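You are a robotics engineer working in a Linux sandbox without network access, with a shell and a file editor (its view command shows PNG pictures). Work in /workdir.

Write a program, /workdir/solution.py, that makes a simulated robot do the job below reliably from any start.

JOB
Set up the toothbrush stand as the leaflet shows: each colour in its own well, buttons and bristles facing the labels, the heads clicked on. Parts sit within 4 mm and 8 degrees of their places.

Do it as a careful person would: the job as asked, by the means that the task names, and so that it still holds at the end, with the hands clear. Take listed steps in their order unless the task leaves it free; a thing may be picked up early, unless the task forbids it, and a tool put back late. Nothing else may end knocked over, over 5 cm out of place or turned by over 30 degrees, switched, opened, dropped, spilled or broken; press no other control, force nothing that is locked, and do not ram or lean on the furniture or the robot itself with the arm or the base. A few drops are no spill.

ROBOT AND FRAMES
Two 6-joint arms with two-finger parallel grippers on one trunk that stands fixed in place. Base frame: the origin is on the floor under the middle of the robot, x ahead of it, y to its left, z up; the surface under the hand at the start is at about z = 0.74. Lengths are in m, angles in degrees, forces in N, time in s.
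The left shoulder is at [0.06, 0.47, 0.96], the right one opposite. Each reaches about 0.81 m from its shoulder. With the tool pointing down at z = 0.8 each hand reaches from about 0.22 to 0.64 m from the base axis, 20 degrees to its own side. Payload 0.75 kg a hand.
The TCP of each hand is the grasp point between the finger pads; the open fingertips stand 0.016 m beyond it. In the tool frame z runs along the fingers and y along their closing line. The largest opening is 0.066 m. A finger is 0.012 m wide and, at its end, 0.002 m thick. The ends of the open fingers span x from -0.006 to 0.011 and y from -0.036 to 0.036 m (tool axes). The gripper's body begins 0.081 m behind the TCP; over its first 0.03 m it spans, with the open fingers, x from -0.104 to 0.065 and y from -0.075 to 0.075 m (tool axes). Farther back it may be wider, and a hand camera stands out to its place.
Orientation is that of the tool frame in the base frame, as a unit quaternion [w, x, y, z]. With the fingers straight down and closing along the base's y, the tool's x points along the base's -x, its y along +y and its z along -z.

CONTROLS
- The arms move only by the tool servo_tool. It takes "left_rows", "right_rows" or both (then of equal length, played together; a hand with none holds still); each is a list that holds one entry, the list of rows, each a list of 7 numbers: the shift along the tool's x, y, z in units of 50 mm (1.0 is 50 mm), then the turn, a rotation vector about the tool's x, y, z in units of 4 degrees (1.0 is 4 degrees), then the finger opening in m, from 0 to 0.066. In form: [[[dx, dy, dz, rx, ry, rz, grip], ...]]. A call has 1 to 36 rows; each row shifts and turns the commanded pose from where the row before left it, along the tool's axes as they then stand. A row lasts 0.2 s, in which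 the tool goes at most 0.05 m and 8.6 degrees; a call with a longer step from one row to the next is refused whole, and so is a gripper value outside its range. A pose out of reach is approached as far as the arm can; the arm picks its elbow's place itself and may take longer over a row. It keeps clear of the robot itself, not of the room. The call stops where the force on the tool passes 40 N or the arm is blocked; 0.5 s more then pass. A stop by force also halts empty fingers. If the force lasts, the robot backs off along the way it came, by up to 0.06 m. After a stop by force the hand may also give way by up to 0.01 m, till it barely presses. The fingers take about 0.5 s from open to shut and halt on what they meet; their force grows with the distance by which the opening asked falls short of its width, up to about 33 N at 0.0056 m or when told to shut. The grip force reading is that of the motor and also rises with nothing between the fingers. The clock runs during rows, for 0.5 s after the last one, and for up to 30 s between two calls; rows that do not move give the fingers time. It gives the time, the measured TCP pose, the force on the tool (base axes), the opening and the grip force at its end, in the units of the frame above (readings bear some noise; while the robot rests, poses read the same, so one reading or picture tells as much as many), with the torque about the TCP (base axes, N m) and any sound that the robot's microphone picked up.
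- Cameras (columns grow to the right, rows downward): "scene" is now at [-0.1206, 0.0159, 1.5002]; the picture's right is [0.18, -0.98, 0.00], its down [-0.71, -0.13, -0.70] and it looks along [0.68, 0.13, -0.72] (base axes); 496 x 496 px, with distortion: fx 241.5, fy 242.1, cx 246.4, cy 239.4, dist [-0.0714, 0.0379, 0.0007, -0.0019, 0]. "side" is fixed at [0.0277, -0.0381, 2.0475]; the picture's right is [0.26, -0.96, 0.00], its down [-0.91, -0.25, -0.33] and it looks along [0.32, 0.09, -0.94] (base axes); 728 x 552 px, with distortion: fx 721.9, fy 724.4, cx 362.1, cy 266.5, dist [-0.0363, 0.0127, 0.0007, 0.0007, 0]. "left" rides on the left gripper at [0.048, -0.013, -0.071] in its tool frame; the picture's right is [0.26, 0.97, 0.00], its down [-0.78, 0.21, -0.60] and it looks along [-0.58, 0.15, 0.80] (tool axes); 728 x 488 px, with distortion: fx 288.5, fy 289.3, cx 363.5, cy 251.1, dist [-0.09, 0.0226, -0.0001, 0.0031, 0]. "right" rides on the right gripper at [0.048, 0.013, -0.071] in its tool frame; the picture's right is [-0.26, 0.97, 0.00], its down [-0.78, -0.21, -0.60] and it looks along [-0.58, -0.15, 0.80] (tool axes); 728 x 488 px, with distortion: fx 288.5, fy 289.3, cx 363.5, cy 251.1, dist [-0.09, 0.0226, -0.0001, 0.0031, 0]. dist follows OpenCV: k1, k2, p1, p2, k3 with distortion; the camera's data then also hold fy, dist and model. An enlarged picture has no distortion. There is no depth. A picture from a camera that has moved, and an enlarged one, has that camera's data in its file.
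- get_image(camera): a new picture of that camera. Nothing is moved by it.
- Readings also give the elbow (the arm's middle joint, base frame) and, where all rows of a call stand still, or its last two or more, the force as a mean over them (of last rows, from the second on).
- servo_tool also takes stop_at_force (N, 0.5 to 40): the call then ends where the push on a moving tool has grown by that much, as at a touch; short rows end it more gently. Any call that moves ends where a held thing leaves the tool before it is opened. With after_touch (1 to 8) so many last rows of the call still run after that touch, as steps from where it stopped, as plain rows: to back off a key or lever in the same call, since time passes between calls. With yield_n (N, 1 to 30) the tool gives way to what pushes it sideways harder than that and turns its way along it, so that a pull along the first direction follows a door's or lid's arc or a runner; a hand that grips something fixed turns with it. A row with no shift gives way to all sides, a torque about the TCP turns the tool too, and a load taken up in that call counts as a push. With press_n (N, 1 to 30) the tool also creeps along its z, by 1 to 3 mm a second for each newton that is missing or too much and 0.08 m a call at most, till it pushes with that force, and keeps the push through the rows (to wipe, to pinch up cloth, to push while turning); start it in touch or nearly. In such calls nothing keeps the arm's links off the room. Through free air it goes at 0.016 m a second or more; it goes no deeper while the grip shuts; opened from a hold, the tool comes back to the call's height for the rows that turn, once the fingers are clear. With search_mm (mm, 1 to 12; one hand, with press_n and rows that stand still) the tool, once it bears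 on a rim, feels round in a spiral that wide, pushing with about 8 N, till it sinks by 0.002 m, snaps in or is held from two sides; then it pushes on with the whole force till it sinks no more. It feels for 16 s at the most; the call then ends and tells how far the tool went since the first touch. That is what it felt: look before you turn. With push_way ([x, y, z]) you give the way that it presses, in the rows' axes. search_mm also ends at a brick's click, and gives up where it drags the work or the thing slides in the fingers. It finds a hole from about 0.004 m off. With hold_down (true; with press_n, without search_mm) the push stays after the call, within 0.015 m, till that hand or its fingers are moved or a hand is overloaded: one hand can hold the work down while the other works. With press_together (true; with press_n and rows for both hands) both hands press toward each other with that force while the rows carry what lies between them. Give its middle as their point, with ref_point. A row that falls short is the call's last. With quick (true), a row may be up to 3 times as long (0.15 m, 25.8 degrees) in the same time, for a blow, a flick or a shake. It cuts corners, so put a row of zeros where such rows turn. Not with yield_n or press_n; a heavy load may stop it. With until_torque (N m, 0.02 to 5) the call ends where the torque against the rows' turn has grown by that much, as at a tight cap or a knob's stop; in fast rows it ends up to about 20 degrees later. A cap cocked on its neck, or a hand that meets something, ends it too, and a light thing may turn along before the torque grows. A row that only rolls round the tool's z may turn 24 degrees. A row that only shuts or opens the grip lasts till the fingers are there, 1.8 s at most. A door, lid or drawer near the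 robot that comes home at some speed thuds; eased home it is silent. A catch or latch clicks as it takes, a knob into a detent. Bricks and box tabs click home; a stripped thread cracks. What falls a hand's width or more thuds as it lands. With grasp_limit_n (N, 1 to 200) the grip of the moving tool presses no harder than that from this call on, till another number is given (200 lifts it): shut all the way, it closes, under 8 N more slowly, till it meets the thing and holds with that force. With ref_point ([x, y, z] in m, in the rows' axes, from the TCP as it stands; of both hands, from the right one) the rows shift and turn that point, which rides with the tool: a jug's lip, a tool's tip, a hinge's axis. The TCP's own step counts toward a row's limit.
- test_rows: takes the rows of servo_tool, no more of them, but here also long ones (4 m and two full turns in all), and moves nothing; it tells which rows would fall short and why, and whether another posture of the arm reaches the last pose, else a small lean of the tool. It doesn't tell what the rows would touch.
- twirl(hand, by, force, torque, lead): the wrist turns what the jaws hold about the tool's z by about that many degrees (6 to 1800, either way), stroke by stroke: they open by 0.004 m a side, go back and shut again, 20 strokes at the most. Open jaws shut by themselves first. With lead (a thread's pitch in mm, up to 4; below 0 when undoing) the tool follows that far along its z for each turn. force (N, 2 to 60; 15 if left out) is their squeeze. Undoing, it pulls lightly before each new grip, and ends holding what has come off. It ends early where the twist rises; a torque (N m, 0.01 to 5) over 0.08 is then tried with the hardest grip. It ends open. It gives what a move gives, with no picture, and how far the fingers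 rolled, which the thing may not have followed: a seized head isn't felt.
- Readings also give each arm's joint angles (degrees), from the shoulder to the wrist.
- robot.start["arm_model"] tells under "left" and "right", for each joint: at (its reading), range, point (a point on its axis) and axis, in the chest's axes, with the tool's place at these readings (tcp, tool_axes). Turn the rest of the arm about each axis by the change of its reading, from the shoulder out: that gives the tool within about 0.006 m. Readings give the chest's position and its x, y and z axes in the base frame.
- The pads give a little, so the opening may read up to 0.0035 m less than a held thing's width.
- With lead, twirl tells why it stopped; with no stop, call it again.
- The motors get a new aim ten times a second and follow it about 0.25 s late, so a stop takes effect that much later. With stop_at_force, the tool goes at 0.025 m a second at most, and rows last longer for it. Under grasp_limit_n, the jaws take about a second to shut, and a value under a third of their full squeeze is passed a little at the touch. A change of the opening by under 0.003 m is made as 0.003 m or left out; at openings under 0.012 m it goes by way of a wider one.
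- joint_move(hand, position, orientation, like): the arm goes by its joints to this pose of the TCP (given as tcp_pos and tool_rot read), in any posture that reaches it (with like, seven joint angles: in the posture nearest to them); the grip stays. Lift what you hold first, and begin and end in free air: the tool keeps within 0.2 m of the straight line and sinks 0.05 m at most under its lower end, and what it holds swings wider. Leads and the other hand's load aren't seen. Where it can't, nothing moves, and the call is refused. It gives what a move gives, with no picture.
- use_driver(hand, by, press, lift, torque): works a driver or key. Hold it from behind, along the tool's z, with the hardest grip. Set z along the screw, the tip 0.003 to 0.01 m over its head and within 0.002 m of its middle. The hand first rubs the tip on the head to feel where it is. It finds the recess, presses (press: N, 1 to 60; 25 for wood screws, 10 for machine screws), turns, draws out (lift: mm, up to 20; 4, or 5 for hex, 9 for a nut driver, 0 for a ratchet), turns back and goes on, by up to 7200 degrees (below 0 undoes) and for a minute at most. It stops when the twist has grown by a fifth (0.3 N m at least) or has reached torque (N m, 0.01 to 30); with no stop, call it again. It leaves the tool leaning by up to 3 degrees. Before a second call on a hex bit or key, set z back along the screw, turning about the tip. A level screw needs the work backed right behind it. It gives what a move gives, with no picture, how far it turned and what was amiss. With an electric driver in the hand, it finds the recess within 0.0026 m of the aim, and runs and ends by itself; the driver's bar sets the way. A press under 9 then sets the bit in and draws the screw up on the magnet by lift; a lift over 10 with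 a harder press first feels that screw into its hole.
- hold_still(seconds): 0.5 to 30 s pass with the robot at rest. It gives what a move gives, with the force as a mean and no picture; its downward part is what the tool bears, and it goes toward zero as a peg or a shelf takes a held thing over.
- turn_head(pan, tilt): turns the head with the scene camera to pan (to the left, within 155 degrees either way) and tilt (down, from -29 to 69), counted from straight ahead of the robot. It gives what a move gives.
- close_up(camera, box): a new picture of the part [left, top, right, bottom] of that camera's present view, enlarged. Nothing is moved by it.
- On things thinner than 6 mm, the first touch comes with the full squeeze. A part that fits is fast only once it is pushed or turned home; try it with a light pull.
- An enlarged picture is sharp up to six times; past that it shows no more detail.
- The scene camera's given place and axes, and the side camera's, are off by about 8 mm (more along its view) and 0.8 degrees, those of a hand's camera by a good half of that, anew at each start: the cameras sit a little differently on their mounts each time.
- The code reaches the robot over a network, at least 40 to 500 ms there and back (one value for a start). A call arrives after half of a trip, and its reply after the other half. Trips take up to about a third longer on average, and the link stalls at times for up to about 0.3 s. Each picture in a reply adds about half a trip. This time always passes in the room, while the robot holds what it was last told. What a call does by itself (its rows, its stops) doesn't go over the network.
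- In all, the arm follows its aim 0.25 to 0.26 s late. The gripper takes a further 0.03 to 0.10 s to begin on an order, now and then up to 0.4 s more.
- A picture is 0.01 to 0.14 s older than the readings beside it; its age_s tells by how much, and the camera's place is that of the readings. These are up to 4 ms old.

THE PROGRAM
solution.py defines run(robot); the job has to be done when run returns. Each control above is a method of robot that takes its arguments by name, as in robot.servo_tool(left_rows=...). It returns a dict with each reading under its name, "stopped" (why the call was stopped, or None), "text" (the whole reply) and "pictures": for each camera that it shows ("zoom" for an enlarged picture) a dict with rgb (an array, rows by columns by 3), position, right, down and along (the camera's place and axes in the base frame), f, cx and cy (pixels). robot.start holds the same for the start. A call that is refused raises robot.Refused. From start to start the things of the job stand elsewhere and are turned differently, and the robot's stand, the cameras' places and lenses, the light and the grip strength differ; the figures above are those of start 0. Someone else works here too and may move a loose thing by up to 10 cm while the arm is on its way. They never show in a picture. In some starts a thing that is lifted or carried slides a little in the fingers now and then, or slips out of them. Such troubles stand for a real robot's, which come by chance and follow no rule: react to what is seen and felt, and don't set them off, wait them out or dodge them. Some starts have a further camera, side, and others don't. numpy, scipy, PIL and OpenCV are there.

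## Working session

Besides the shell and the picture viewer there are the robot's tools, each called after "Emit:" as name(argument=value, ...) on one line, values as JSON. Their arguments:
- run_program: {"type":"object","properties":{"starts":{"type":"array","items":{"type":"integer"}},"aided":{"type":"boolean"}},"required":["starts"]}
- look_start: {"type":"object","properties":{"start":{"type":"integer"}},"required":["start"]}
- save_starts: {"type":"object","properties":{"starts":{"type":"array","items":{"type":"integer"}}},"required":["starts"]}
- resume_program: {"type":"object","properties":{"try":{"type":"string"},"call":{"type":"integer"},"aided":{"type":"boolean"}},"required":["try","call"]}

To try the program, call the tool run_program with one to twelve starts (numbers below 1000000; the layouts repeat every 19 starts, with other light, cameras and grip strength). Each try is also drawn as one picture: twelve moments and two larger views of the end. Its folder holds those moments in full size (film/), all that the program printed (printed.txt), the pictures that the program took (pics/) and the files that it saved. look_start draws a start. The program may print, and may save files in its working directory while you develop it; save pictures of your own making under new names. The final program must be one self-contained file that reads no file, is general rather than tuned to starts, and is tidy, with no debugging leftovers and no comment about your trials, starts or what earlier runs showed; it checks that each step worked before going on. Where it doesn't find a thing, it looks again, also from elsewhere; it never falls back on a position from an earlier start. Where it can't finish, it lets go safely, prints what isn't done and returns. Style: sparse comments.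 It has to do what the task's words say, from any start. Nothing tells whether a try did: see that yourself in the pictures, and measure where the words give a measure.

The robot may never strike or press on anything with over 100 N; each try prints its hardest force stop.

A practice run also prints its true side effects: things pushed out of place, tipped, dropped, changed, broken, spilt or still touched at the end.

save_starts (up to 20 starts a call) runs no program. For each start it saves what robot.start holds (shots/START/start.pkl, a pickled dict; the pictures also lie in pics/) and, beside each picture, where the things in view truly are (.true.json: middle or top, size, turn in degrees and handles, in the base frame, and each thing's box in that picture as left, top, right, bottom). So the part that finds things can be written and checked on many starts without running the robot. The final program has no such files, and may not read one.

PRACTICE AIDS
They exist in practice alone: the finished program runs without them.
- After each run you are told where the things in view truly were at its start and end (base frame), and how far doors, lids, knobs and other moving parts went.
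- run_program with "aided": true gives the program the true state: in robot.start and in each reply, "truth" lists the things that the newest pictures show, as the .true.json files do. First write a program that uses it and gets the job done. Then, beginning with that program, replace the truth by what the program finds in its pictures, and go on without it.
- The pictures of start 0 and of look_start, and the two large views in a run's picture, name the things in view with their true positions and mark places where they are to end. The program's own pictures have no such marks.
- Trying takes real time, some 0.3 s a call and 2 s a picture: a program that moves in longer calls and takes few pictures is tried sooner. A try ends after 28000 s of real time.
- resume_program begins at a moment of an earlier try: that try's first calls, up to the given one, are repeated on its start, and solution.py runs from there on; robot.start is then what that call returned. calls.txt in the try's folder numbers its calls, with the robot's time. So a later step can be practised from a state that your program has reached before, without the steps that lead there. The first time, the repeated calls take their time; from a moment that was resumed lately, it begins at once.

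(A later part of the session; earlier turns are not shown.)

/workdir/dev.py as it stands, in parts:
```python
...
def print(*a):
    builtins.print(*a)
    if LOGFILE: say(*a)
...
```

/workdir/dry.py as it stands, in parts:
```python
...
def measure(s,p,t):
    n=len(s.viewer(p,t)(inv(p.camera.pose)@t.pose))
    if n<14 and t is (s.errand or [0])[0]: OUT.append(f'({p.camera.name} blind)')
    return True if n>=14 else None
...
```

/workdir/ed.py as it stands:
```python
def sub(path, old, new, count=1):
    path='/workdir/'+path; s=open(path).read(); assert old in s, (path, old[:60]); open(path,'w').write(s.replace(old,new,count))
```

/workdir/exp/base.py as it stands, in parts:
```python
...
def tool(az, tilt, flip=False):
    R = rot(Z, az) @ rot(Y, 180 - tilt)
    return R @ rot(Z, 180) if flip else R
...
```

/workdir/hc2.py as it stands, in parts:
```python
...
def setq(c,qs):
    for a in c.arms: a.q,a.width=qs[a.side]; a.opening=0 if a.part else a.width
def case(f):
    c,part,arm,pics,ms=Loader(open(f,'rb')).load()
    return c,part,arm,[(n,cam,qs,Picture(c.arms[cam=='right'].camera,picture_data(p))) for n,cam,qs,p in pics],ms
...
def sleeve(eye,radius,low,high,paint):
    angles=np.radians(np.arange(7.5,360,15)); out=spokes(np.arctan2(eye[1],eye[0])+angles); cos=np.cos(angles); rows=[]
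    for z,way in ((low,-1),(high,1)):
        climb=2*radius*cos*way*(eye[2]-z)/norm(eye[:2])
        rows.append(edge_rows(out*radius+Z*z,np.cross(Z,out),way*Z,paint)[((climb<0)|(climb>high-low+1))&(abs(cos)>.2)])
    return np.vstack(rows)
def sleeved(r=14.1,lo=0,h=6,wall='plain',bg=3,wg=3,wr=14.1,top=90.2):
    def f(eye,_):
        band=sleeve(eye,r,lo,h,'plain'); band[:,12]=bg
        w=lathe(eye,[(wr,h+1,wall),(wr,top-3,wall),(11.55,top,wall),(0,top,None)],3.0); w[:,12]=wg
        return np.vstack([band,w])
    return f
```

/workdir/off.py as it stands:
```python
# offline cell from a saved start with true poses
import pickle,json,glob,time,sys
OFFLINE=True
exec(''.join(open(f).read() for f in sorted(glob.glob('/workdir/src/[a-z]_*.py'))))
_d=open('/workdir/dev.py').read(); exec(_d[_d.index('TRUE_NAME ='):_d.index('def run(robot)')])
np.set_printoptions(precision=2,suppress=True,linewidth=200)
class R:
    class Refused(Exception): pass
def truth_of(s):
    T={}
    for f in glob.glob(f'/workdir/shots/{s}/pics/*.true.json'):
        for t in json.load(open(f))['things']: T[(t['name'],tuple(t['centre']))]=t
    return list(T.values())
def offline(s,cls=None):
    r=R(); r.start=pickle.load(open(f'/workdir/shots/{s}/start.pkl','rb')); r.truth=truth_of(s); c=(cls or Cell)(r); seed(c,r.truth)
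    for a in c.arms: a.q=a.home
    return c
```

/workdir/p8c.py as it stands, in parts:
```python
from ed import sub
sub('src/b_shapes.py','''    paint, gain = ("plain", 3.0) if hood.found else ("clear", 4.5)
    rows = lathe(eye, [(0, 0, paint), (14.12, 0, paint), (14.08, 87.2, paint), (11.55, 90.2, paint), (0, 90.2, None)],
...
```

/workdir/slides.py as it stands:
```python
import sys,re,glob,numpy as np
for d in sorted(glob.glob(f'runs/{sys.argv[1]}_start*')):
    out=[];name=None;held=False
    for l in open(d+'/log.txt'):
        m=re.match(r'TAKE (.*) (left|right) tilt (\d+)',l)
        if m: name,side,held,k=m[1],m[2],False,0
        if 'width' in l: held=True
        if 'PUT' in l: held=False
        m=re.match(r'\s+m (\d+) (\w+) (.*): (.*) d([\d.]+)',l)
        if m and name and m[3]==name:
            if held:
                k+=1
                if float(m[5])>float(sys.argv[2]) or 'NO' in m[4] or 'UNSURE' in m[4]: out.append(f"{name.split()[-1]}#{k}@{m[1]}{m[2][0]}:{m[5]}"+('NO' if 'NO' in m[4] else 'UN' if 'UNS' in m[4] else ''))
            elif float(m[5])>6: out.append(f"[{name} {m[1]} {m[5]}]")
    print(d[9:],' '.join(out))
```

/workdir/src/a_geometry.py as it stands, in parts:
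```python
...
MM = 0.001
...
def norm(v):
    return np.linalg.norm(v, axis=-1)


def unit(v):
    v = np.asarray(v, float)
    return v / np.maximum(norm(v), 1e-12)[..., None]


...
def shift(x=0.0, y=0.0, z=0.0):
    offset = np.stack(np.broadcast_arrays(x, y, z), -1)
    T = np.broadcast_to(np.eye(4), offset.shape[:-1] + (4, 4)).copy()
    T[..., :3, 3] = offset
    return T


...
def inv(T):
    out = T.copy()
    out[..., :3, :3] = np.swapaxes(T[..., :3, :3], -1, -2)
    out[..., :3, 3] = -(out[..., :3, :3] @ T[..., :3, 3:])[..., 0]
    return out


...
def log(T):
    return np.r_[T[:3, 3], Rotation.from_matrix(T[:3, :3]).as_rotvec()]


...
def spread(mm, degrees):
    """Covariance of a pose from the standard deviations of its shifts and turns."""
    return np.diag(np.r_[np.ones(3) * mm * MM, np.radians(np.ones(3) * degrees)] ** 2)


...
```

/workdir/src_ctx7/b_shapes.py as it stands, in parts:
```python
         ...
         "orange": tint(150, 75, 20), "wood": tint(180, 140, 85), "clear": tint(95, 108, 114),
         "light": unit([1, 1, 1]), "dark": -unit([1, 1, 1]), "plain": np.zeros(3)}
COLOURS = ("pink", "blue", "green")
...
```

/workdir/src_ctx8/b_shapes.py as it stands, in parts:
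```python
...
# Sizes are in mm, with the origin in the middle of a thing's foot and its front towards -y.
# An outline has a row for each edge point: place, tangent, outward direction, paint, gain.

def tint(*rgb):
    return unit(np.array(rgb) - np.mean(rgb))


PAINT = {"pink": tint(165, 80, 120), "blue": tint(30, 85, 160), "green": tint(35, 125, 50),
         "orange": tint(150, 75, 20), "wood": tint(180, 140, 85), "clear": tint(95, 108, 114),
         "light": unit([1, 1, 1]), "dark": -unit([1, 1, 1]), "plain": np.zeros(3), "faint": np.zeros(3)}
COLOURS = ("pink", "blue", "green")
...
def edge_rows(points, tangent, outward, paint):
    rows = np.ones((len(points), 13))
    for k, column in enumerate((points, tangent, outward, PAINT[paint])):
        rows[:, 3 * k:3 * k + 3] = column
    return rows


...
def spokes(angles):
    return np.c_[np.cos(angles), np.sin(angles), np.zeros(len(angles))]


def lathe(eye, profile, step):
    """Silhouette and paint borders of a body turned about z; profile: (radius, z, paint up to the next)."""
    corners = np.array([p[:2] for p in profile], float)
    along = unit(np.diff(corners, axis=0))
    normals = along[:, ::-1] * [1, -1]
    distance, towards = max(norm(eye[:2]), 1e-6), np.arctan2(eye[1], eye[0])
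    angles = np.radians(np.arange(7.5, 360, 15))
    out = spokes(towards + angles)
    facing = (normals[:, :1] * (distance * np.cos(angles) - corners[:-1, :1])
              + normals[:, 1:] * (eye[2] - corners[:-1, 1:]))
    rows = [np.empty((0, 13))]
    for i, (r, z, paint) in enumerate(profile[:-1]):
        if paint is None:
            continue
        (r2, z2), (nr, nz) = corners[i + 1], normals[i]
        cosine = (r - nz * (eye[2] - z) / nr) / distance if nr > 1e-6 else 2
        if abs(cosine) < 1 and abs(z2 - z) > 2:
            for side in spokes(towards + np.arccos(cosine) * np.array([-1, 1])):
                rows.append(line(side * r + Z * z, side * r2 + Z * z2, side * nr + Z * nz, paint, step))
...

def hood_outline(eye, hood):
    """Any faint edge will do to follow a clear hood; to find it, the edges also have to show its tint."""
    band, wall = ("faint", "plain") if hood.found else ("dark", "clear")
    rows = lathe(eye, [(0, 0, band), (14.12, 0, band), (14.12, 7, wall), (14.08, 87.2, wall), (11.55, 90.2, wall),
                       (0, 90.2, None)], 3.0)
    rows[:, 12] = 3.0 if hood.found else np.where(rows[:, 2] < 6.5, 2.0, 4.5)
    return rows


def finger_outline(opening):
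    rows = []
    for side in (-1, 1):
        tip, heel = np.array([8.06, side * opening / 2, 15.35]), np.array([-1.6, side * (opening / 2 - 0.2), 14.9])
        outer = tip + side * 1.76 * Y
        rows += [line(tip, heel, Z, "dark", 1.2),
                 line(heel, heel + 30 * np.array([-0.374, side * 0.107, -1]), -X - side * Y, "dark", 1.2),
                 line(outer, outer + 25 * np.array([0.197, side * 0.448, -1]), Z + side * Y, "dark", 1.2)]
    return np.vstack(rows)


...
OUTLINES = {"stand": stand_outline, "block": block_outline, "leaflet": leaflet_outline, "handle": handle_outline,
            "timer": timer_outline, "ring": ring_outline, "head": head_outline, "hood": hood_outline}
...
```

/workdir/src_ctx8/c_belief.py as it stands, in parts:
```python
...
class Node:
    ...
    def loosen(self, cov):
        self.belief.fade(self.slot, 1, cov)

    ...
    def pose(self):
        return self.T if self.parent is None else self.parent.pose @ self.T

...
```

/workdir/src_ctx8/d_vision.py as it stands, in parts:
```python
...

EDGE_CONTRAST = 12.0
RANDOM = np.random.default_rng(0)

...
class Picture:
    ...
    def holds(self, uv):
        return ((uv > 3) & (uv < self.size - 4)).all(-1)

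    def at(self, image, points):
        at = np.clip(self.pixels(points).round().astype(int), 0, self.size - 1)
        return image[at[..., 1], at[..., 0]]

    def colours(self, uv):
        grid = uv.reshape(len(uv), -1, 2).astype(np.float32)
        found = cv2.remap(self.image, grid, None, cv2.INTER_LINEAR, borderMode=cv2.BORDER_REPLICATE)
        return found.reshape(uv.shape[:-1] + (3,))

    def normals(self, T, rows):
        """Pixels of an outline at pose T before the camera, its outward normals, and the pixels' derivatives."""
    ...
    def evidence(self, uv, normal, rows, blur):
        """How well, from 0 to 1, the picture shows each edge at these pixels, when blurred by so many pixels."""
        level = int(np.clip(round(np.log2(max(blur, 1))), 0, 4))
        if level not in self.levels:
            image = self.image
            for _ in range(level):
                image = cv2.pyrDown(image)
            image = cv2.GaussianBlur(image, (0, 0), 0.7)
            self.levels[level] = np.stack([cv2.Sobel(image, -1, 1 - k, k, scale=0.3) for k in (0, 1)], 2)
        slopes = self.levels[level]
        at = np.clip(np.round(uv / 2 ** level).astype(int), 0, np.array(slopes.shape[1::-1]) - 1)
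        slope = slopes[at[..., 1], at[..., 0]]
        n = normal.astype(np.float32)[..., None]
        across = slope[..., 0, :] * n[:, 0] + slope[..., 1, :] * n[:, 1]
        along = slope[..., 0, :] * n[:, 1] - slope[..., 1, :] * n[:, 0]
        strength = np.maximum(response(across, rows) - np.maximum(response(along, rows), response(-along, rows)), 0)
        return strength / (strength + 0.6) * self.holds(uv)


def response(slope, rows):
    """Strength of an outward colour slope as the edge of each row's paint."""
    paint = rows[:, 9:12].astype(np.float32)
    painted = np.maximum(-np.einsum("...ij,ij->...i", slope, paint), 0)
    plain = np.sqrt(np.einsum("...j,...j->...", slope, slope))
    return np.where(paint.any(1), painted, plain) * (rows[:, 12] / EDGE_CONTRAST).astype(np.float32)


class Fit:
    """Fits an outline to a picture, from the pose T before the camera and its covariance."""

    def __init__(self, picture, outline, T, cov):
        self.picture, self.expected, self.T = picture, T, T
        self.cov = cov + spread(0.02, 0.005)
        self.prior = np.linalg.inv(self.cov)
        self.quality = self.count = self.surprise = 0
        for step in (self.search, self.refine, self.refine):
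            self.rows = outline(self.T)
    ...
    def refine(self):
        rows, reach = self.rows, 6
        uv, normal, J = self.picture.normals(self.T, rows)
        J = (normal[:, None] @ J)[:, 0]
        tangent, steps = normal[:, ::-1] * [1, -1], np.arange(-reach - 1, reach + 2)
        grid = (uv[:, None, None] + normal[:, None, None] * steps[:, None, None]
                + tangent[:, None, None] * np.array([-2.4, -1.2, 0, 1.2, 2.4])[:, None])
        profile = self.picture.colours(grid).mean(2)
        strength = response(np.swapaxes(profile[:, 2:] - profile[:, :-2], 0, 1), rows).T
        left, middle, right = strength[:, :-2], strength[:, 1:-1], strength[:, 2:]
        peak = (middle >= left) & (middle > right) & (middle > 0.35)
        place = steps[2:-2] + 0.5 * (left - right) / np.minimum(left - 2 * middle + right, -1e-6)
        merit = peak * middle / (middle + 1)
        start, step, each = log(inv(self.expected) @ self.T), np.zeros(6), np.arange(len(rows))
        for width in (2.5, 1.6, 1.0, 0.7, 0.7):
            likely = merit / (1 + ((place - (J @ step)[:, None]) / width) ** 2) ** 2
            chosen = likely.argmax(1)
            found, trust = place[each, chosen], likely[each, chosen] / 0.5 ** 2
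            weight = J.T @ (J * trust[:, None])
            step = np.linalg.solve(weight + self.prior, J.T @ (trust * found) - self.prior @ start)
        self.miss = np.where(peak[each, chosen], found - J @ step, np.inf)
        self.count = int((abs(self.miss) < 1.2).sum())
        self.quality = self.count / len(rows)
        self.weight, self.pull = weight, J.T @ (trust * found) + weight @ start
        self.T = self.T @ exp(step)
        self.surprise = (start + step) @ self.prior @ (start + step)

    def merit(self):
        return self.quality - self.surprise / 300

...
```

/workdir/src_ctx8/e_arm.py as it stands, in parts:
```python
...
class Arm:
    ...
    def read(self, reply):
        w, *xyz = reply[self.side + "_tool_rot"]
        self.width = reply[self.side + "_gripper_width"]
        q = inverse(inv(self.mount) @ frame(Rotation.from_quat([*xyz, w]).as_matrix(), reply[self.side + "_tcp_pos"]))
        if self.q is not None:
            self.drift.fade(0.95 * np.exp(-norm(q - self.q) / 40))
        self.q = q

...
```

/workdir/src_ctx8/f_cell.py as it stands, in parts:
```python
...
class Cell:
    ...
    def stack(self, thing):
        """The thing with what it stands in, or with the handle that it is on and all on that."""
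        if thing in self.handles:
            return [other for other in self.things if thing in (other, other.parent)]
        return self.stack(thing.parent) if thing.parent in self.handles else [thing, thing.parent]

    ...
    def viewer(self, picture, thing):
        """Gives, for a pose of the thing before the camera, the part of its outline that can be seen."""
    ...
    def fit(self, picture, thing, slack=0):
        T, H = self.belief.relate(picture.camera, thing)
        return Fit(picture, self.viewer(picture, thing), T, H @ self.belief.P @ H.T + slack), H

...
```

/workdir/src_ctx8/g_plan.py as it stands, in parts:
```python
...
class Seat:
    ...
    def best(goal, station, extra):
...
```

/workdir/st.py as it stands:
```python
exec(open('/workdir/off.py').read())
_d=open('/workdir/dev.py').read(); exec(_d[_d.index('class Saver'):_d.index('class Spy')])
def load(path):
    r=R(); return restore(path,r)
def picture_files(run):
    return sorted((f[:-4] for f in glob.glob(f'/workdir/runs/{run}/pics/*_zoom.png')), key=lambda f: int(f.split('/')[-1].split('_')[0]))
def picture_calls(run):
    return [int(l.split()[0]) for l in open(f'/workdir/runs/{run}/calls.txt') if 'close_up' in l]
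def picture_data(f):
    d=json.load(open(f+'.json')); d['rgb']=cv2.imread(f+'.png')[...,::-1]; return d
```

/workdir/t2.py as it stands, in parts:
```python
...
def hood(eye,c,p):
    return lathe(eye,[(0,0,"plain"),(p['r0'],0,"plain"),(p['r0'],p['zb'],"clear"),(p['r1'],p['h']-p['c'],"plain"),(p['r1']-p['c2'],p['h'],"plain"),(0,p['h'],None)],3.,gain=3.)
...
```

```bash
cd /workdir; cat > hc4.py <<'EOF'
exec(open('hc2.py').read())
OUTLINES['hood']=sleeved(r=14.28,h=6.65,wr=14.15)
D=[];TRUE={}
for k,f in enumerate(sorted(glob.glob('hc/*.pkl'))):
    c,part,arm,pics,ms=case(f); T0=part.T; best=None
    for s in (0,8,16,20,24):
        part.T=T0@shift(z=-s*MM); m=0
        for n,cam,qs,p in pics: setq(c,qs); m+=max(c.fit(p,part,.03*part.slack)[0].merit() for _ in range(1))
        if best is None or m>best[0]+.05: best=m,s
    part.T=T0@shift(z=-best[1]*MM); part.loosen(.05*part.slack*(best[1]>0))
    for rep in range(2):
        for n,cam,qs,p in pics: setq(c,qs); c.measure(p,part)
    out=[]
    for j,(n,cam,qs,p) in enumerate(pics):
        setq(c,qs); fit=c.fit(p,part)[0]; out.append(fit.quality); TRUE[f,n]=fit.T
        uv,nm,_=p.normals(fit.T,fit.rows); tg=nm[:,::-1]*[1,-1]
        grid=uv[:,None,None]+nm[:,None,None]*np.arange(-8,9)[:,None,None]+tg[:,None,None]*np.array([-2.4,-1.2,0,1.2,2.4])[:,None]
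        D.append((f,n,cam==arm.side,fit.rows,p.colours(grid).mean(2),fit.miss,fit.quality))
    print(f[3:],'slide',best[1],np.round(out,2),(log(inv(T0)@part.T)*[1e3,1e3,1e3,57,57,0]).round(1),flush=True)
pickle.dump((D,TRUE),open('hc_data.pkl','wb'))
EOF
OMP_NUM_THREADS=1 python3 hc4.py
```

```text
028_start59_173.pkl slide 8 [0.85 0.82 0.95] [ 0.2 -0.1 -9.2 -0.1 -0.2 -0. ]
028_start59_184.pkl slide 8 [0.63 0.82 0.89] [  3.6   2.8 -11.4   0.7   0.2  -0. ]
028_start59_193.pkl slide 8 [0.81 0.86 0.88] [ 0.9  0.8 -8.4  0.7 -0.6 -0. ]
028_start59_204.pkl slide 0 [0.92 0.97 0.91] [-0.2  0.6 -3.1  0.4 -1.2 -0. ]
028_start59_213.pkl slide 8 [0.87 0.78 0.89] [ 0.8 -0.8 -8.   0.2 -0.3 -0. ]
028_start62_147.pkl slide 8 [0.75 0.83 0.84] [ -1.4   0.3 -10.2   0.2   0.6  -0. ]
028_start62_158.pkl slide 24 [0.78 0.77 0.97] [  0.7  -0.2 -27.6  -0.4  -0.8   0. ]
028_start62_182.pkl slide 8 [0.94 0.95 0.92] [ -2.6  -1.2 -10.3  -0.    0.6  -0. ]
028_start62_191.pkl slide 8 [0.87 0.93 0.68] [-1.2  1.9 -9.3  0.2  0.7 -0. ]
028_start63_130.pkl slide 8 [0.9  0.92 0.92] [ 0.8  0.1 -7.7 -0.1  0.   0. ]
028_start63_141.pkl slide 8 [0.93 0.83 0.86] [-0.2  0.7 -7.5 -0.4 -0.2  0. ]
028_start63_152.pkl slide 8 [0.68 0.69 0.86] [  0.4  -0.2 -11.2  -0.8  -0.3  -0. ]
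028_start66_167.pkl slide 8 [0.88 0.93 0.95] [-0.8  0.4 -8.4 -0.  -0.1 -0. ]
028_start66_180.pkl slide 8 [0.7  0.61 0.92] [-1.3  2.  -3.9 -0.6  0.2 -0. ]
028_start66_190.pkl slide 8 [0.86 0.93 0.91] [-0.1 -0.7 -8.3  0.1  0.1  0. ]
029_start69_135.pkl slide 0 [0.82 0.81 0.67] [ 0.8 -1.4 -1.5 -1.7 -0.9  0. ]
029_start69_146.pkl slide 0 [0.91 0.85 0.68] [-0.6  0.5 -1.6 -0.1  0.3 -0. ]
029_start69_157.pkl slide 0 [0.69 0.62 0.83] [ 0.2  0.3  9.4 -0.3 -1.1 -0. ]
029_start70_126.pkl slide 0 [0.83 0.82 0.82] [ 1.3 -2.5  4.7 -0.7 -0.1  0. ]
029_start70_137.pkl slide 0 [0.81 0.84 0.9 ] [ 2.  -0.1  2.1 -0.4 -0.3  0. ]
029_start70_147.pkl slide 0 [0.66 0.71 0.92] [ 2.9 -0.8 -1.6 -0.3 -0.7  0. ]
029_start70_156.pkl slide 0 [0.82 0.81 0.74] [ 1.1  4.6  1.   2.5 -0.4  0. ]
029_start71_149.pkl slide 0 [0.82 0.87 0.88] [-2.3 -0.1 -0.3 -0.2  0.4  0. ]
029_start71_162.pkl slide 0 [0.8  0.78 0.9 ] [ 0.2  0.2 -0.4 -0.   0.2  0. ]
029_start71_173.pkl slide 0 [0.79 0.85 0.93] [ 1.3 -0.3  1.6 -0.5 -0.9 -0. ]
029_start72_126.pkl slide 0 [0.83 0.87 0.97] [-0.9  1.8 -1.3  0.8 -0.  -0. ]
029_start72_136.pkl slide 0 [0.86 0.89 0.86] [ 0.4 -0.  -0.7 -0.   0.5  0. ]
029_start72_145.pkl slide 0 [0.81 0.79 0.88] [-0.2 -0.  -0.5  0.1  0.2  0. ]
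029_start72_156.pkl slide 0 [0.8  0.87 0.96] [ 0.5 -0.4  2.9  0.1 -0.3 -0. ]
029_start73_164.pkl slide 0 [0.93 0.88 0.87] [ 1.7  0.2  2.8  0.2 -0.5 -0. ]
029_start73_175.pkl slide 0 [0.95 0.96 0.92] [ 0.3 -0.2 -0.2 -0.1 -0.3  0. ]
029_start73_186.pkl slide 0 [0.91 0.88 0.86] [ 0.7  2.6  2.2  0.3  0.3 -0. ]
029_start74_129.pkl slide 0 [0.87 0.77 0.96] [-1.   2.4 -0.8  0.3 -0.  -0. ]
029_start74_140.pkl slide 0 [0.8  0.87 0.87] [-0.3  1.3 -1.2  0.1 -0.1  0. ]
029_start74_151.pkl slide 0 [0.89 0.79 0.88] [-1.5  0.6 -2.8  0.3  0.9 -0. ]
029_start75_125.pkl slide 0 [0.79 0.75 0.79] [-2.9  1.6 -5.3  0.9  1.6  0. ]
029_start75_135.pkl slide 0 [0.89 0.93 0.9 ] [-0.2  1.1 -0.9  0.3  0.4 -0. ]
029_start75_146.pkl slide 0 [0.87 0.89 0.76] [-0.7  1.9 -0.9  0.2  0.3  0. ]
029_start76_132.pkl slide 0 [0.85 0.85 0.99] [ 2.6  1.6  1.9  0.4 -0.6  0. ]
029_start76_142.pkl slide 0 [0.97 0.92 0.96] [-0.1 -0.2  0.5 -0.2 -0.1  0. ]
029_start76_152.pkl slide 0 [0.95 0.87 0.78] [-0.2 -0.2  0.8 -0.   0.2  0. ]
029_start77_127.pkl slide 0 [0.8  0.88 0.85] [ 0.1  0.4  1.7  0.1 -0.2 -0. ]
029_start77_138.pkl slide 0 [0.89 0.9  0.72] [ 0.5 -1.5  2.8 -0.5 -0.4 -0. ]
029_start77_149.pkl slide 0 [0.93 0.94 0.98] [-0.3 -0.4 -0.1 -0.1 -0.  -0. ]
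029_start77_158.pkl slide 0 [0.8  0.75 0.93] [-0.6 -0.1  0.2  0.4  0.   0. ]
029_start78_158.pkl slide 0 [0.84 0.85 0.84] [-0.4 -1.2  1.7 -0.4  0.2  0. ]
029_start78_169.pkl slide 0 [0.83 0.82 0.93] [-0.2 -1.2 -2.1  0.5  0.   0. ]
029_start78_180.pkl slide 0 [0.92 0.9  0.91] [ 0.5  0.4  1.2 -0.   0.3  0. ]
029_start78_188.pkl slide 24 [0.88 0.93 0.89] [  7.4   7.9 -23.5   4.3  -3.9  -0. ]
029_start79_122.pkl slide 0 [0.83 0.79 0.81] [-0.2  1.2 -1.2 -0.1  0.4  0. ]
029_start79_133.pkl slide 0 [0.83 0.84 0.9 ] [-0.4 -0.7  2.2 -0.2 -0.  -0. ]
029_start79_144.pkl slide 0 [0.86 0.88 0.92] [-1.  -0.7 -1.4 -0.3  0.5  0. ]
029_start79_153.pkl slide 8 [0.74 0.78 0.7 ] [ 2.1 -1.1 -5.  -1.3 -2.   0. ]
029_start80_134.pkl slide 20 [0.89 0.89 0.58] [ -0.5   1.6 -18.8   2.6   0.   -0. ]
029_start80_145.pkl slide 0 [0.96 0.97 0.71] [ 0.4  0.1  1.5 -0.1  0.   0. ]
029_start80_154.pkl slide 0 [0.78 0.82 0.85] [ 0.5 -0.8  0.2  0.3  0.8  0. ]
029_start80_164.pkl slide 0 [0.91 0.89 0.94] [-0.1  0.5  0.1  0.3  0.1 -0. ]
```

```bash
cd /workdir; cat > hc5.py <<'EOF'
exec(open('off.py').read())
D,TRUE=pickle.load(open('hc_data.pkl','rb'))
D=[d for d in D if d[6]>.78]
rows=np.vstack([d[3] for d in D]); prof=np.vstack([d[4] for d in D]); miss=np.concatenate([d[5] for d in D]); own=np.concatenate([[d[2]]*len(d[5]) for d in D])
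wall=rows[:,2]>.007; tintv=PAINT['clear']
for name,sel in (('wall own',wall&own),('wall oth',wall&~own),('band own',~wall&own),('band oth',~wall&~own)):
    print(name,sel.sum(),'hit',(abs(miss[sel])<1.2).mean().round(2))
    P=prof[sel]; ins,out=P[:,5:7].mean(1),P[:,10:12].mean(1); d=ins-out
    for lo,hi in ((0,35),(35,60),(60,90),(90,115),(115,140),(140,170),(170,210),(210,300)):
        k=(out.mean(1)>=lo)&(out.mean(1)<hi)
        if k.sum()>10: print('  out',lo,hi,k.sum(),'dlum',np.percentile(d[k].mean(1),[5,25,50,75,95]).round(0),'tint',np.percentile(d[k]@tintv,[5,25,50,75,95]).round(1),'in',np.median(ins[k],0).round())
    k=(prof[sel][:,12].mean(1)>190); print('  bright profile',np.median(P[k].mean(2)-P[k][:,14:15].mean(2),0).round(0),np.median(P[k]@tintv-P[k][:,14:15]@tintv,0).round(1))
    k=(abs(prof[sel][:,12].mean(1)-125)<15); print('  grey profile',np.median(P[k].mean(2)-P[k][:,14:15].mean(2),0).round(0),np.median(P[k]@tintv-P[k][:,14:15]@tintv,0).round(1))
EOF
python3 hc5.py
```

```text
wall own 6460 hit 0.82
  out 0 35 184 dlum [26. 30. 36. 42. 77.] tint [-0.6  1.9  2.7  3.7  4.7] in [63. 64. 64.]
  out 35 60 962 dlum [17. 26. 32. 46. 85.] tint [-2.   2.   3.5  4.5  6. ] in [78. 79. 79.]
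  out 60 90 676 dlum [ 3. 17. 31. 56. 94.] tint [-4.6  0.6  4.   6.3 10.1] in [107. 107. 105.]
  out 90 115 673 dlum [-6.  4. 16. 32. 77.] tint [-5.   0.1  3.   5.  11.7] in [118. 120. 120.]
  out 115 140 1163 dlum [-21.  -5.   4.  17.  45.] tint [-5.4  0.5  3.3  4.7 10.2] in [130. 133. 131.]
  out 140 170 1160 dlum [-35. -22. -11.   2.  29.] tint [-4.2  2.8  5.   8.2 14.4] in [145. 146. 144.]
  out 170 210 989 dlum [-67. -36. -27. -15.  11.] tint [-0.4  4.5  6.   7.7 12.1] in [164. 165. 161.]
  out 210 300 653 dlum [-83. -45. -35. -27. -11.] tint [-0.1  3.7  5.6  7.1 10.5] in [189. 194. 191.]
  bright profile [-54. -41. -36. -35. -35. -35. -33. -28. -18.  -6.  -1.   0.   0.   0.   0.  -0.  -0.] [ 8.3  7.8  7.4  7.1  6.7  6.3  5.6  4.3  2.7  1.3  0.5  0.2  0.1  0.   0.  -0.  -0.1]
  grey profile [-5. -2.  0.  1.  2.  4.  5.  5.  4.  1.  0. -0. -0. -0.  0.  0.  0.] [ 4.6  4.5  4.4  4.3  4.   3.6  3.2  2.6  1.7  0.9  0.3  0.1  0.   0.   0.  -0.  -0. ]
wall oth 2526 hit 0.89
  out 0 35 70 dlum [30. 43. 52. 70. 98.] tint [-2.3  0.1  1.8  2.7  4. ] in [86. 85. 82.]
  out 35 60 371 dlum [18. 30. 40. 52. 67.] tint [-1.3  0.5  1.8  2.8  4.7] in [89. 88. 87.]
  out 60 90 235 dlum [ 5. 18. 28. 38. 62.] tint [-1.3  1.2  3.   4.4 13.3] in [103. 102.  99.]
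  out 90 115 195 dlum [-12.   2.  10.  16.  33.] tint [-4.   3.5  6.1  7.4 15.2] in [114. 114. 113.]
  out 115 140 413 dlum [-28. -12.  -3.   6.  18.] tint [-5.5  4.1  7.2  9.2 18.1] in [125. 126. 125.]
  out 140 170 703 dlum [-44. -23. -15.  -4.  17.] tint [ 0.3  6.8  8.7 10.8 24. ] in [142. 142. 140.]
  out 170 210 453 dlum [-83. -29. -23. -15.   4.] tint [ 4.3  6.3  7.9 12.1 22.7] in [167. 165. 162.]
  out 210 300 86 dlum [-99. -45. -35. -25.   4.] tint [ 1.5  7.   9.1 14.9 22.1] in [192. 187. 180.]
  bright profile [-53. -54. -52. -45. -34. -28. -26. -23. -14.  -5.  -1.  -0.  -0.   0.   0.  -0.  -0.] [18.6 18.  16.3 14.  11.5  9.4  7.4  5.2  2.9  1.2  0.3 -0.  -0.1 -0.   0.   0.   0.1]
  grey profile [-8. -8. -8. -8. -6. -4. -2. -1. -1. -0. -0. -0.  0. -0.  0.  0.  0.] [14.8 14.3 13.2 11.8  9.9  8.1  6.3  4.4  2.9  1.5  0.6  0.2  0.   0.   0.  -0.  -0.1]
band own 3799 hit 0.94
  out 60 90 43 dlum [-13.   3.  17.  30.  52.] tint [-34.6  -0.6   1.5   3.6   7. ] in [ 96. 100. 103.]
  out 90 115 623 dlum [-25. -13.  -6.   2.  22.] tint [-8.4 -3.1 -1.   1.4  6. ] in [ 98. 102. 104.]
  out 115 140 1593 dlum [-38. -23. -15.  -8.   4.] tint [-6.9 -3.2 -1.8  0.   5.5] in [107. 112. 115.]
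  out 140 170 1119 dlum [-59. -45. -26. -15.   0.] tint [-6.9 -3.3 -1.7  2.1  8.8] in [120. 124. 127.]
  out 170 210 357 dlum [-94. -76. -62. -52.  -8.] tint [-7.3 -3.3  0.1  5.8 19.3] in [116. 121. 124.]
  out 210 300 64 dlum [-135. -111.  -99.  -89.  -58.] tint [-6.8  2.9  7.1  9.9 14.1] in [122. 126. 131.]
  bright profile [-86. -87. -87. -88. -88. -88. -85. -73. -46. -17.  -2.   0.   0.   0.   0.  -0.  -0.] [ 4.8  4.9  4.8  4.9  4.9  4.7  4.2  3.7  2.7  1.7  0.8  0.3  0.2  0.1  0.  -0.1 -0.1]
  grey profile [-14. -14. -14. -15. -15. -15. -15. -13.  -7.  -2.  -0.  -0.  -0.  -0.   0.   0.   0.] [-1.6 -1.5 -1.5 -1.5 -1.5 -1.4 -1.2 -0.8 -0.3  0.   0.2  0.1  0.1  0.   0.  -0.  -0.1]
band oth 1159 hit 0.91
  out 35 60 63 dlum [ 3. 42. 52. 61. 86.] tint [-1.1  1.4  4.1  6.   7.7] in [100. 102. 105.]
  out 60 90 159 dlum [-1. 25. 36. 48. 65.] tint [-0.9  1.6  5.2  7.1 45.4] in [114. 115. 116.]
  out 90 115 232 dlum [-33. -16.  -5.   3.  21.] tint [-5.  -0.7  1.3  4.3  8.7] in [ 96.  99. 102.]
  out 115 140 450 dlum [-44. -30. -21. -13.  -1.] tint [-9.9 -3.1 -0.9  1.3  8.6] in [103. 107. 108.]
  out 140 170 188 dlum [-58. -44. -32. -24.  -8.] tint [-9.4 -2.9 -0.8  3.6 18.3] in [114. 119. 122.]
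  out 170 210 47 dlum [-75. -67. -62. -49. -43.] tint [-6.7 -4.6  1.6 11.3 32.8] in [123. 127. 130.]
  out 210 300 19 dlum [-123. -116. -105.  -89.  -83.] tint [-7.2 -3.   0.   7.8 15.9] in [119. 122. 126.]
  bright profile [-83. -83. -82. -83. -83. -80. -77. -73. -41. -10.   1.   2.   3.   1.   0.  -1.  -2.] [ 7.   6.9  6.9  6.4  6.1  5.9  5.1  3.5  1.6  1.7  1.3  0.2  0.2  0.1  0.  -0.1 -0.5]
  grey profile [-20. -19. -19. -19. -19. -19. -19. -16.  -9.  -2.  -0.   0.   0.   0.   0.   0.   0.] [-0.5 -0.5 -0.4 -0.3 -0.4 -0.4 -0.3 -0.2  0.1  0.3  0.2  0.2  0.1  0.1  0.  -0.  -0.1]
```

```bash
cd /workdir; cat > p9b.py <<'EOF'
from ed import sub
sub('src/b_shapes.py', "outward direction, paint, gain.\n", "outward direction, paint, gain, haze.\n")
sub('src/b_shapes.py', '''    rows = np.ones((len(points), 13))
    for k, column in enumerate((points, tangent, outward, PAINT[paint])):
        rows[:, 3 * k:3 * k + 3] = column
''', '''    rows = np.zeros((len(points), 14))
    rows[:, 12] = 1
    for k, column in enumerate((points, tangent, outward, PAINT[paint])):
        rows[:, 3 * k:3 * k + 3] = column
''')
sub('src/b_shapes.py', "np.empty((0, 13))", "np.empty((0, 14))")
sub('src/b_shapes.py', ', "plain": np.zeros(3), "faint": np.zeros(3)}', ', "plain": np.zeros(3)}')
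s=open('src/b_shapes.py').read(); a=s.index('def hood_outline'); b=s.index('def finger_outline')
s=s[:a]+'''def sleeve(eye, radius, height, paint):
    """The arcs of a thin, open band that stand out against what is behind it."""
    angles = np.radians(np.arange(7.5, 360, 15))
    out, rows = spokes(np.arctan2(eye[1], eye[0]) + angles), []
    for z, way in ((0, -1), (height, 1)):
        climb = 2 * radius * np.cos(angles) * way * (eye[2] - z) / max(norm(eye[:2]), 1e-6)
        shown = ((climb < 0) | (climb > height + 1)) & (abs(np.cos(angles)) > 0.2)
        rows.append(edge_rows(out * radius + Z * z, np.cross(Z, out), way * Z, paint)[shown])
    return np.vstack(rows)


def hood_outline(eye, hood):
    """A grey band and a clear wall. Faint edges will do to follow them; to find them, they have to show their tint."""
    band, wall = ("plain", "plain") if hood.found else ("dark", "clear")
    band = sleeve(eye, 14.28, 6.65, band)
    wall = lathe(eye, [(14.15, 7.5, wall), (14.15, 87, wall), (11.55, 90, wall), (0, 90, None)], 3.0)
    band[:, 12:] = (3.0, 1.4) if hood.found else (2.0, 0)
    wall[:, 12:] = (3.0, 0.36) if hood.found else (4.5, 0)
    return np.vstack([band, wall])


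'''+s[b:]; open('src/b_shapes.py','w').write(s)
sub('src/d_vision.py', "EDGE_CONTRAST = 12.0\n", "EDGE_CONTRAST, HAZE_GREY = 12.0, 125.0\n")
sub('src/d_vision.py', '''            self.levels[level] = np.stack([cv2.Sobel(image, -1, 1 - k, k, scale=0.3) for k in (0, 1)], 2)
        slopes = self.levels[level]
''', '''            slopes = np.stack([cv2.Sobel(image, -1, 1 - k, k, scale=0.3) for k in (0, 1)], 2)
            self.levels[level] = slopes, image.mean(2)
        slopes, grey = self.levels[level]
''')
sub('src/d_vision.py', '''        return strength / (strength + 0.6) * self.holds(uv)
''', '''        strength *= hazy(across, grey[at[..., 1], at[..., 0]], rows)
        return strength / (strength + 0.6) * self.holds(uv)
''')
sub('src/d_vision.py', '''class Fit:
''', '''def hazy(slope, grey, rows):
    """How well an outward slope suits each row's haze, which draws what is behind it towards a middle grey."""
    haze = rows[:, 13]
    if not haze.any():
        return 1
    return 1 / (1 + ((slope.mean(-1) - haze * (grey - HAZE_GREY)) / (HZ[0] + HZ[1] * haze)) ** HZ[2])


HZ = [8, 20, 4]


class Fit:
''')
sub('src/d_vision.py', '''        profile = self.picture.colours(grid).mean(2)
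        strength = response(np.swapaxes(profile[:, 2:] - profile[:, :-2], 0, 1), rows).T
        left, middle, right = strength[:, :-2], strength[:, 1:-1], strength[:, 2:]
        peak = (middle >= left) & (middle > right) & (middle > 0.35)
        place = steps[2:-2] + 0.5 * (left - right) / np.minimum(left - 2 * middle + right, -1e-6)
        merit = peak * middle / (middle + 1)
''', '''        profile = np.swapaxes(self.picture.colours(grid).mean(2), 0, 1)
        slope = profile[2:] - profile[:-2]
        strength = response(slope, rows).T
        left, middle, right = strength[:, :-2], strength[:, 1:-1], strength[:, 2:]
        trust = np.transpose(hazy(slope[1:-1], profile[2:-2].mean(-1), rows))
        peak = (middle >= left) & (middle > right) & (middle > 0.35) & (trust > 0.3)
        place = steps[2:-2] + 0.5 * (left - right) / np.minimum(left - 2 * middle + right, -1e-6)
        merit = peak * trust * middle / (middle + 1)
''')
sub('src/d_vision.py', "        strength *= hazy(across, grey[at[..., 1], at[..., 0]], rows)\n        return strength / (strength + 0.6) * self.holds(uv)", "        return strength / (strength + 0.6) * hazy(across, grey[at[..., 1], at[..., 0]], rows) * self.holds(uv)")
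EOF
python3 p9b.py; cat > hc6.py <<'EOF'
exec(open('hc2.py').read())
D,TRUE=pickle.load(open('hc_data.pkl','rb')); Q={(d[0],d[1]):d[6] for d in D}
NEW=OUTLINES['hood']
def old(eye,_):
    PAINT['faint']=np.zeros(3); rows=lathe(eye,[(0,0,'faint'),(14.12,0,'faint'),(14.12,7,'plain'),(14.08,87.2,'plain'),(11.55,90.2,'plain'),(0,90.2,None)],3.0); rows[:,12]=3; return rows
def gains(b,w):
    def f(eye,h):
        r=NEW(eye,h); r[:,12]=np.where(r[:,13]>1,b,w); return r
    return f
V={'old':(old,[8,20,4]),'sleeve':(NEW,[800,20,4]),'h8_20':(NEW,[8,20,4]),'h12_25':(NEW,[12,25,4]),'h18_25':(NEW,[18,25,4]),'g2':(gains(2,2),[12,25,4]),'g1.5_3':(gains(1.5,3),[12,25,4]),'g1.3':(gains(1.3,1.3),[12,25,4])}
files=[f for f in sorted(glob.glob('hc/*.pkl')) if min(q for (g,n),q in Q.items() if g==f)>.7]
R={k:[] for k in sys.argv[1:]}
for f in files:
    c,part,arm,pics,ms=case(f)
    for n,cam,qs,p in pics:
        setq(c,qs); part.T=inv(arm.tool.pose)@p.camera.pose@TRUE[f,n]; T0=part.T; view=c.viewer(p,part)
        for k in R:
            OUTLINES['hood'],HZ[:]=V[k]; true=Fit(p,view,TRUE[f,n],.01*part.slack).quality; false=0; rng=np.random.default_rng(1)
            for s in (-20,-12,12,20,28):
                fit=Fit(p,view,TRUE[f,n]@shift(z=-s*MM),.2*part.slack)
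                if norm(place(fit.T-TRUE[f,n]))>.005 and len(fit.rows)>20: false=max(false,fit.quality)
            gone=max(Fit(p,view,TRUE[f,n]@shift(x,y,0),.2*part.slack+spread(1,1)).quality for x,y in ((.035,0),(-.035,0),(0,.035),(0,-.035)) if norm(np.cross(unit(place(inv(TRUE[f,n]))*[1,1,0]),[x,y,0]))>.024)
            R[k].append((cam==arm.side,true,false,gone))
for k,r in R.items():
    r=np.array(r)
    for o in (1,0):
        a=r[r[:,0]==o]; print(f'{k:8s}','own' if o else 'oth',len(a),'true',np.percentile(a[:,1],[0,5,50]).round(2),'margin',np.percentile(a[:,1]-a[:,2],[0,5,20,50]).round(2),'gone',np.percentile(a[:,3],[50,95,100]).round(2))
EOF
export OMP_NUM_THREADS=1; time (python3 hc6.py old sleeve h8_20 h12_25 > /tmp/a.txt 2>&1 & python3 hc6.py h18_25 g2 g1.5_3 g1.3 > /tmp/b.txt 2>&1; wait); cat /tmp/a.txt /tmp/b.txt
```

```text
Traceback (most recent call last):
  File "/workdir/hc6.py", line 18, in <module>
    OUTLINES['hood'],HZ[:]=V[k]; true=Fit(p,view,TRUE[f,n],.01*part.slack).quality; false=0; rng=np.random.default_rng(1)
                                      ~~~^^^^^^^^^^^^^^^^^^^^^^^^^^^^^^^^^
  File "<string>", line 688, in __init__
  File "<string>", line 1038, in outline
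  File "<string>", line 515, in outline
  File "<string>", line 361, in hood_outline
TypeError: sleeve() missing 1 required positional argument: 'paint'
Traceback (most recent call last):
  File "/workdir/hc6.py", line 18, in <module>
    OUTLINES['hood'],HZ[:]=V[k]; true=Fit(p,view,TRUE[f,n],.01*part.slack).quality; false=0; rng=np.random.default_rng(1)
                                      ~~~^^^^^^^^^^^^^^^^^^^^^^^^^^^^^^^^^
  File "<string>", line 688, in __init__
  File "<string>", line 1038, in outline
  File "<string>", line 515, in outline
  File "<string>", line 361, in hood_outline
TypeError: sleeve() missing 1 required positional argument: 'paint'
real	0m1.007s
user	0m1.361s
sys	0m0.123s
```

```bash
cd /workdir; python3 - <<'EOF'
s=open('hc2.py').read(); open('hc2.py','w').write(s[:s.index('def sleeve(')])
EOF
export OMP_NUM_THREADS=1; time (python3 hc6.py old sleeve h8_20 h12_25 > /tmp/a.txt 2>&1 & python3 hc6.py h18_25 g2 g1.5_3 g1.3 > /tmp/b.txt 2>&1; wait); cat /tmp/a.txt /tmp/b.txt
```

```text
old      own 96 true [0.7  0.75 0.84] margin [-0.11 -0.01  0.04  0.09] gone [0.6  0.75 0.82]
old      oth 48 true [0.67 0.72 0.89] margin [-0.01  0.02  0.05  0.11] gone [0.63 0.81 0.96]
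sleeve   own 96 true [0.73 0.77 0.87] margin [-0.12  0.07  0.12  0.17] gone [0.56 0.71 0.74]
sleeve   oth 48 true [0.61 0.72 0.89] margin [-0.08 -0.05  0.04  0.11] gone [0.63 0.9  1.  ]
h8_20    own 96 true [0.36 0.52 0.69] margin [-0.12 -0.09  0.05  0.15] gone [0.37 0.56 0.6 ]
h8_20    oth 48 true [0.38 0.48 0.67] margin [-0.12 -0.08  0.02  0.09] gone [0.37 0.55 1.  ]
h12_25   own 96 true [0.6  0.63 0.76] margin [-0.09  0.02  0.08  0.15] gone [0.44 0.58 0.67]
h12_25   oth 48 true [0.49 0.54 0.74] margin [-0.22 -0.06  0.03  0.12] gone [0.43 0.65 0.97]
h18_25   own 96 true [0.64 0.69 0.8 ] margin [-0.08  0.04  0.11  0.17] gone [0.47 0.62 0.69]
h18_25   oth 48 true [0.48 0.6  0.8 ] margin [-0.14 -0.05  0.04  0.1 ] gone [0.47 0.65 1.  ]
g2       own 96 true [0.58 0.64 0.76] margin [-0.13  0.02  0.12  0.18] gone [0.35 0.5  0.56]
g2       oth 48 true [0.49 0.54 0.73] margin [-0.13 -0.06  0.06  0.13] gone [0.38 0.6  0.9 ]
g1.5_3   own 96 true [0.59 0.63 0.75] margin [-0.12  0.03  0.13  0.19] gone [0.35 0.47 0.52]
g1.5_3   oth 48 true [0.47 0.52 0.73] margin [-0.22 -0.05  0.04  0.12] gone [0.38 0.69 1.  ]
g1.3     own 96 true [0.57 0.6  0.75] margin [-0.16  0.03  0.12  0.2 ] gone [0.26 0.4  0.47]
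g1.3     oth 48 true [0.51 0.52 0.74] margin [-0.1  -0.02  0.04  0.15] gone [0.33 0.59 0.78]
real	7m2.430s
user	13m10.677s
sys	0m0.483s
```

```bash
cd /workdir; python3 - <<'EOF'
s=open('hc6.py').read()
s=s.replace("files=[f","N=[800,20,4]; V.update(n1=(gains(1,1),N),n13=(gains(1.3,1.3),N),n132=(gains(1.3,2),N),n2=(gains(2,2),N),w13=(gains(1.3,1.3),[28,25,4]),w132=(gains(1.3,2),[28,25,4]))\nfiles=[f")
s=s.replace("if norm(np.cross","if abs(x)+abs(y)>0 and norm(np.cross").replace("gone=max(Fit(p,view,TRUE[f,n]@shift(x,y,0),.2*part.slack+spread(1,1)).quality for","gone=max((lambda F:F.quality*(len(F.rows)>25)*(norm(place(F.T-TRUE[f,n]))>.01))(Fit(p,view,TRUE[f,n]@shift(x,y,0),.2*part.slack+spread(1,1))) for")
s=s.replace("R[k].append((cam==arm.side,true,false,gone))","R[k].append((cam==arm.side,true,false,gone))\n            if k in ('n13','w13') and true<false+.02: print(k,f,n,cam==arm.side,round(true,2),round(false,2))")
open('hc6.py','w').write(s)
EOF
export OMP_NUM_THREADS=1; time (python3 hc6.py n1 n13 n132 > /tmp/a.txt 2>&1 & python3 hc6.py n2 w13 w132 > /tmp/b.txt 2>&1; wait); cat /tmp/a.txt /tmp/b.txt
```

```text
n13 hc/028_start59_193.pkl 195 False 0.82 0.86
n13 hc/029_start74_140.pkl 142 False 0.79 0.81
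n13 hc/029_start75_125.pkl 125 True 0.68 0.68
n13 hc/029_start76_152.pkl 154 False 0.71 0.72
n13 hc/029_start79_122.pkl 124 False 0.79 0.79
n13 hc/029_start79_133.pkl 135 False 0.83 0.84
n13 hc/029_start79_153.pkl 154 True 0.68 0.85
n13 hc/029_start79_153.pkl 155 False 0.6 0.67
n1       own 96 true [0.65 0.73 0.85] margin [-0.19  0.08  0.15  0.21] gone [0.38 0.54 0.63]
n1       oth 48 true [0.56 0.64 0.88] margin [-0.28 -0.02  0.05  0.16] gone [0.39 0.66 0.77]
n13      own 96 true [0.68 0.74 0.85] margin [-0.17  0.08  0.15  0.22] gone [0.4  0.59 0.72]
n13      oth 48 true [0.6  0.67 0.89] margin [-0.07 -0.02  0.08  0.13] gone [0.41 0.72 0.78]
n132     own 96 true [0.68 0.75 0.86] margin [-0.15  0.05  0.15  0.21] gone [0.44 0.58 0.67]
n132     oth 48 true [0.6  0.68 0.89] margin [-0.19 -0.05  0.04  0.12] gone [0.51 0.76 0.82]
w13 hc/028_start59_193.pkl 195 False 0.74 0.77
w13 hc/029_start70_126.pkl 128 False 0.7 0.71
w13 hc/029_start70_156.pkl 158 False 0.69 0.69
w13 hc/029_start72_126.pkl 128 False 0.71 0.71
w13 hc/029_start74_140.pkl 142 False 0.62 0.68
w13 hc/029_start76_152.pkl 154 False 0.7 0.69
w13 hc/029_start77_138.pkl 140 False 0.58 0.6
w13 hc/029_start79_153.pkl 154 True 0.66 0.74
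w13 hc/029_start79_153.pkl 155 False 0.61 0.65
w13 hc/029_start80_145.pkl 147 False 0.59 0.78
n2       own 96 true [0.72 0.76 0.86] margin [-0.11  0.07  0.13  0.19] gone [0.47 0.61 0.75]
n2       oth 48 true [0.62 0.69 0.89] margin [-0.16 -0.06  0.04  0.09] gone [0.51 0.78 0.82]
w13      own 96 true [0.66 0.68 0.83] margin [-0.08  0.1   0.17  0.22] gone [0.32 0.46 0.49]
w13      oth 48 true [0.58 0.59 0.84] margin [-0.19 -0.04  0.05  0.16] gone [0.39 0.61 0.62]
w132     own 96 true [0.65 0.7  0.84] margin [-0.1   0.09  0.15  0.22] gone [0.38 0.51 0.59]
w132     oth 48 true [0.57 0.61 0.84] margin [-0.11 -0.06  0.05  0.13] gone [0.41 0.68 0.75]
real	5m28.768s
user	10m45.646s
sys	0m0.779s
```

```bash
cd /workdir; grep -l "left the tool" runs/02[6-9]*/log.txt | while read f; do echo $f; grep -A2 -B1 "left the tool" $f | cut -c1-150; done 2>/dev/null | head -70; for s in 71 80; do grep -B6 -A3 "Setback: the pink ring" runs/029_start$s/log.txt | cut -c1-150; done; python3 slides.py 029 5 | head -30
```

```text
runs/029_start71/log.txt
       creep [-0.7 -1.7 25.4 -0.3 -1.1 -0.1]
  STOP 822 stopped in row 2 (left hand): the held thing left the tool; the commanded pose is now the measured one
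  TEXT 822 ['heard: thud']
       settle [ 0.7  0.3 14.1 -0.  -0.6 -0. ]
    m 60 left green handle: UNSURE q0.97 s42 n146 d0.0 true[-2.   1.6  0.4  3.9]
    front 60 green handle [ 0.  11.2  0. ]
  PUT green handle [-0.4  0.2  0.5 -0.  -0.  -0.2] askew -0.3  true[-2.   1.6  0.4  3.9] 
TAKE pink ring left tilt 15 cost 0.0 call 284 t 564 
    m 62 left pink ring: q1.00 s0 n38 d0.2 true[-3.6  1.9  0.   0. ]
    m 63 left pink ring: NO q0.08 s3 n38 d0.0 true[44.4 28.9  0.   0. ]
Setback: the pink ring is not where it was
  LOSE pink ring call 292 pic 63
    f 65 scene pink ring: q1.00 n39 at [542.6 444.9 740. ] lean 0 true[-3.4  1.9 -0.   0. ] 0s
TAKE pink ring left tilt 15 cost 0.0 call 298 t 585 
    front 64 pink handle [ 0.  15.1  0. ]
  PUT pink handle [ 0.2  0.   0.4 -0.1 -0.   0.7] askew 0.5  true[ 1.1 -1.2  0.3 -0.2] 
TAKE pink ring left tilt 15 cost 0.0 call 322 t 575 
    m 66 left green ring: q0.92 s1 n38 d0.0 true[ 0.1 -0.5 -0.   0. ]
    m 66 left pink ring: q1.00 s1 n38 d0.1 true[-0.4 -0.8 -0.  -0. ]
    m 67 left pink ring: NO q0.00 s0 n38 d0.0 true[ 73.6 -20.8  -0.   -0. ]
Setback: the pink ring is not where it was
  LOSE pink ring call 331 pic 67
    f 69 scene pink ring: q1.00 n38 at [241.5 398.4 740. ] lean 0 true[-0.5 -1.6 -0.  -0. ] 0s
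TAKE blue ring left tilt 20 cost 0.1 call 338 t 603 
start69 handle#5@58l:8.8
start70 
start71 handle#7@60l:0.0UN hood#1@149l:12.4 hood#5@152l:6.5 hood#6@153r:0.0UN hood#8@154l:12.8 hood#9@155l:9.9 hood#13@158l:0.0UN [hood 161 10.7]
start72 
start73 timer#5@27l:6.7
start74 
start75 
start76 
start77 
start78 hood#1@188l:10.9
start79 hood#2@134l:8.7 hood#3@135r:7.6 hood#5@136l:7.3 hood#6@137r:5.7
start80 hood#1@134l:8.6 hood#4@135l:7.5 hood#3@147l:6.7 hood#4@146r:6.1
```

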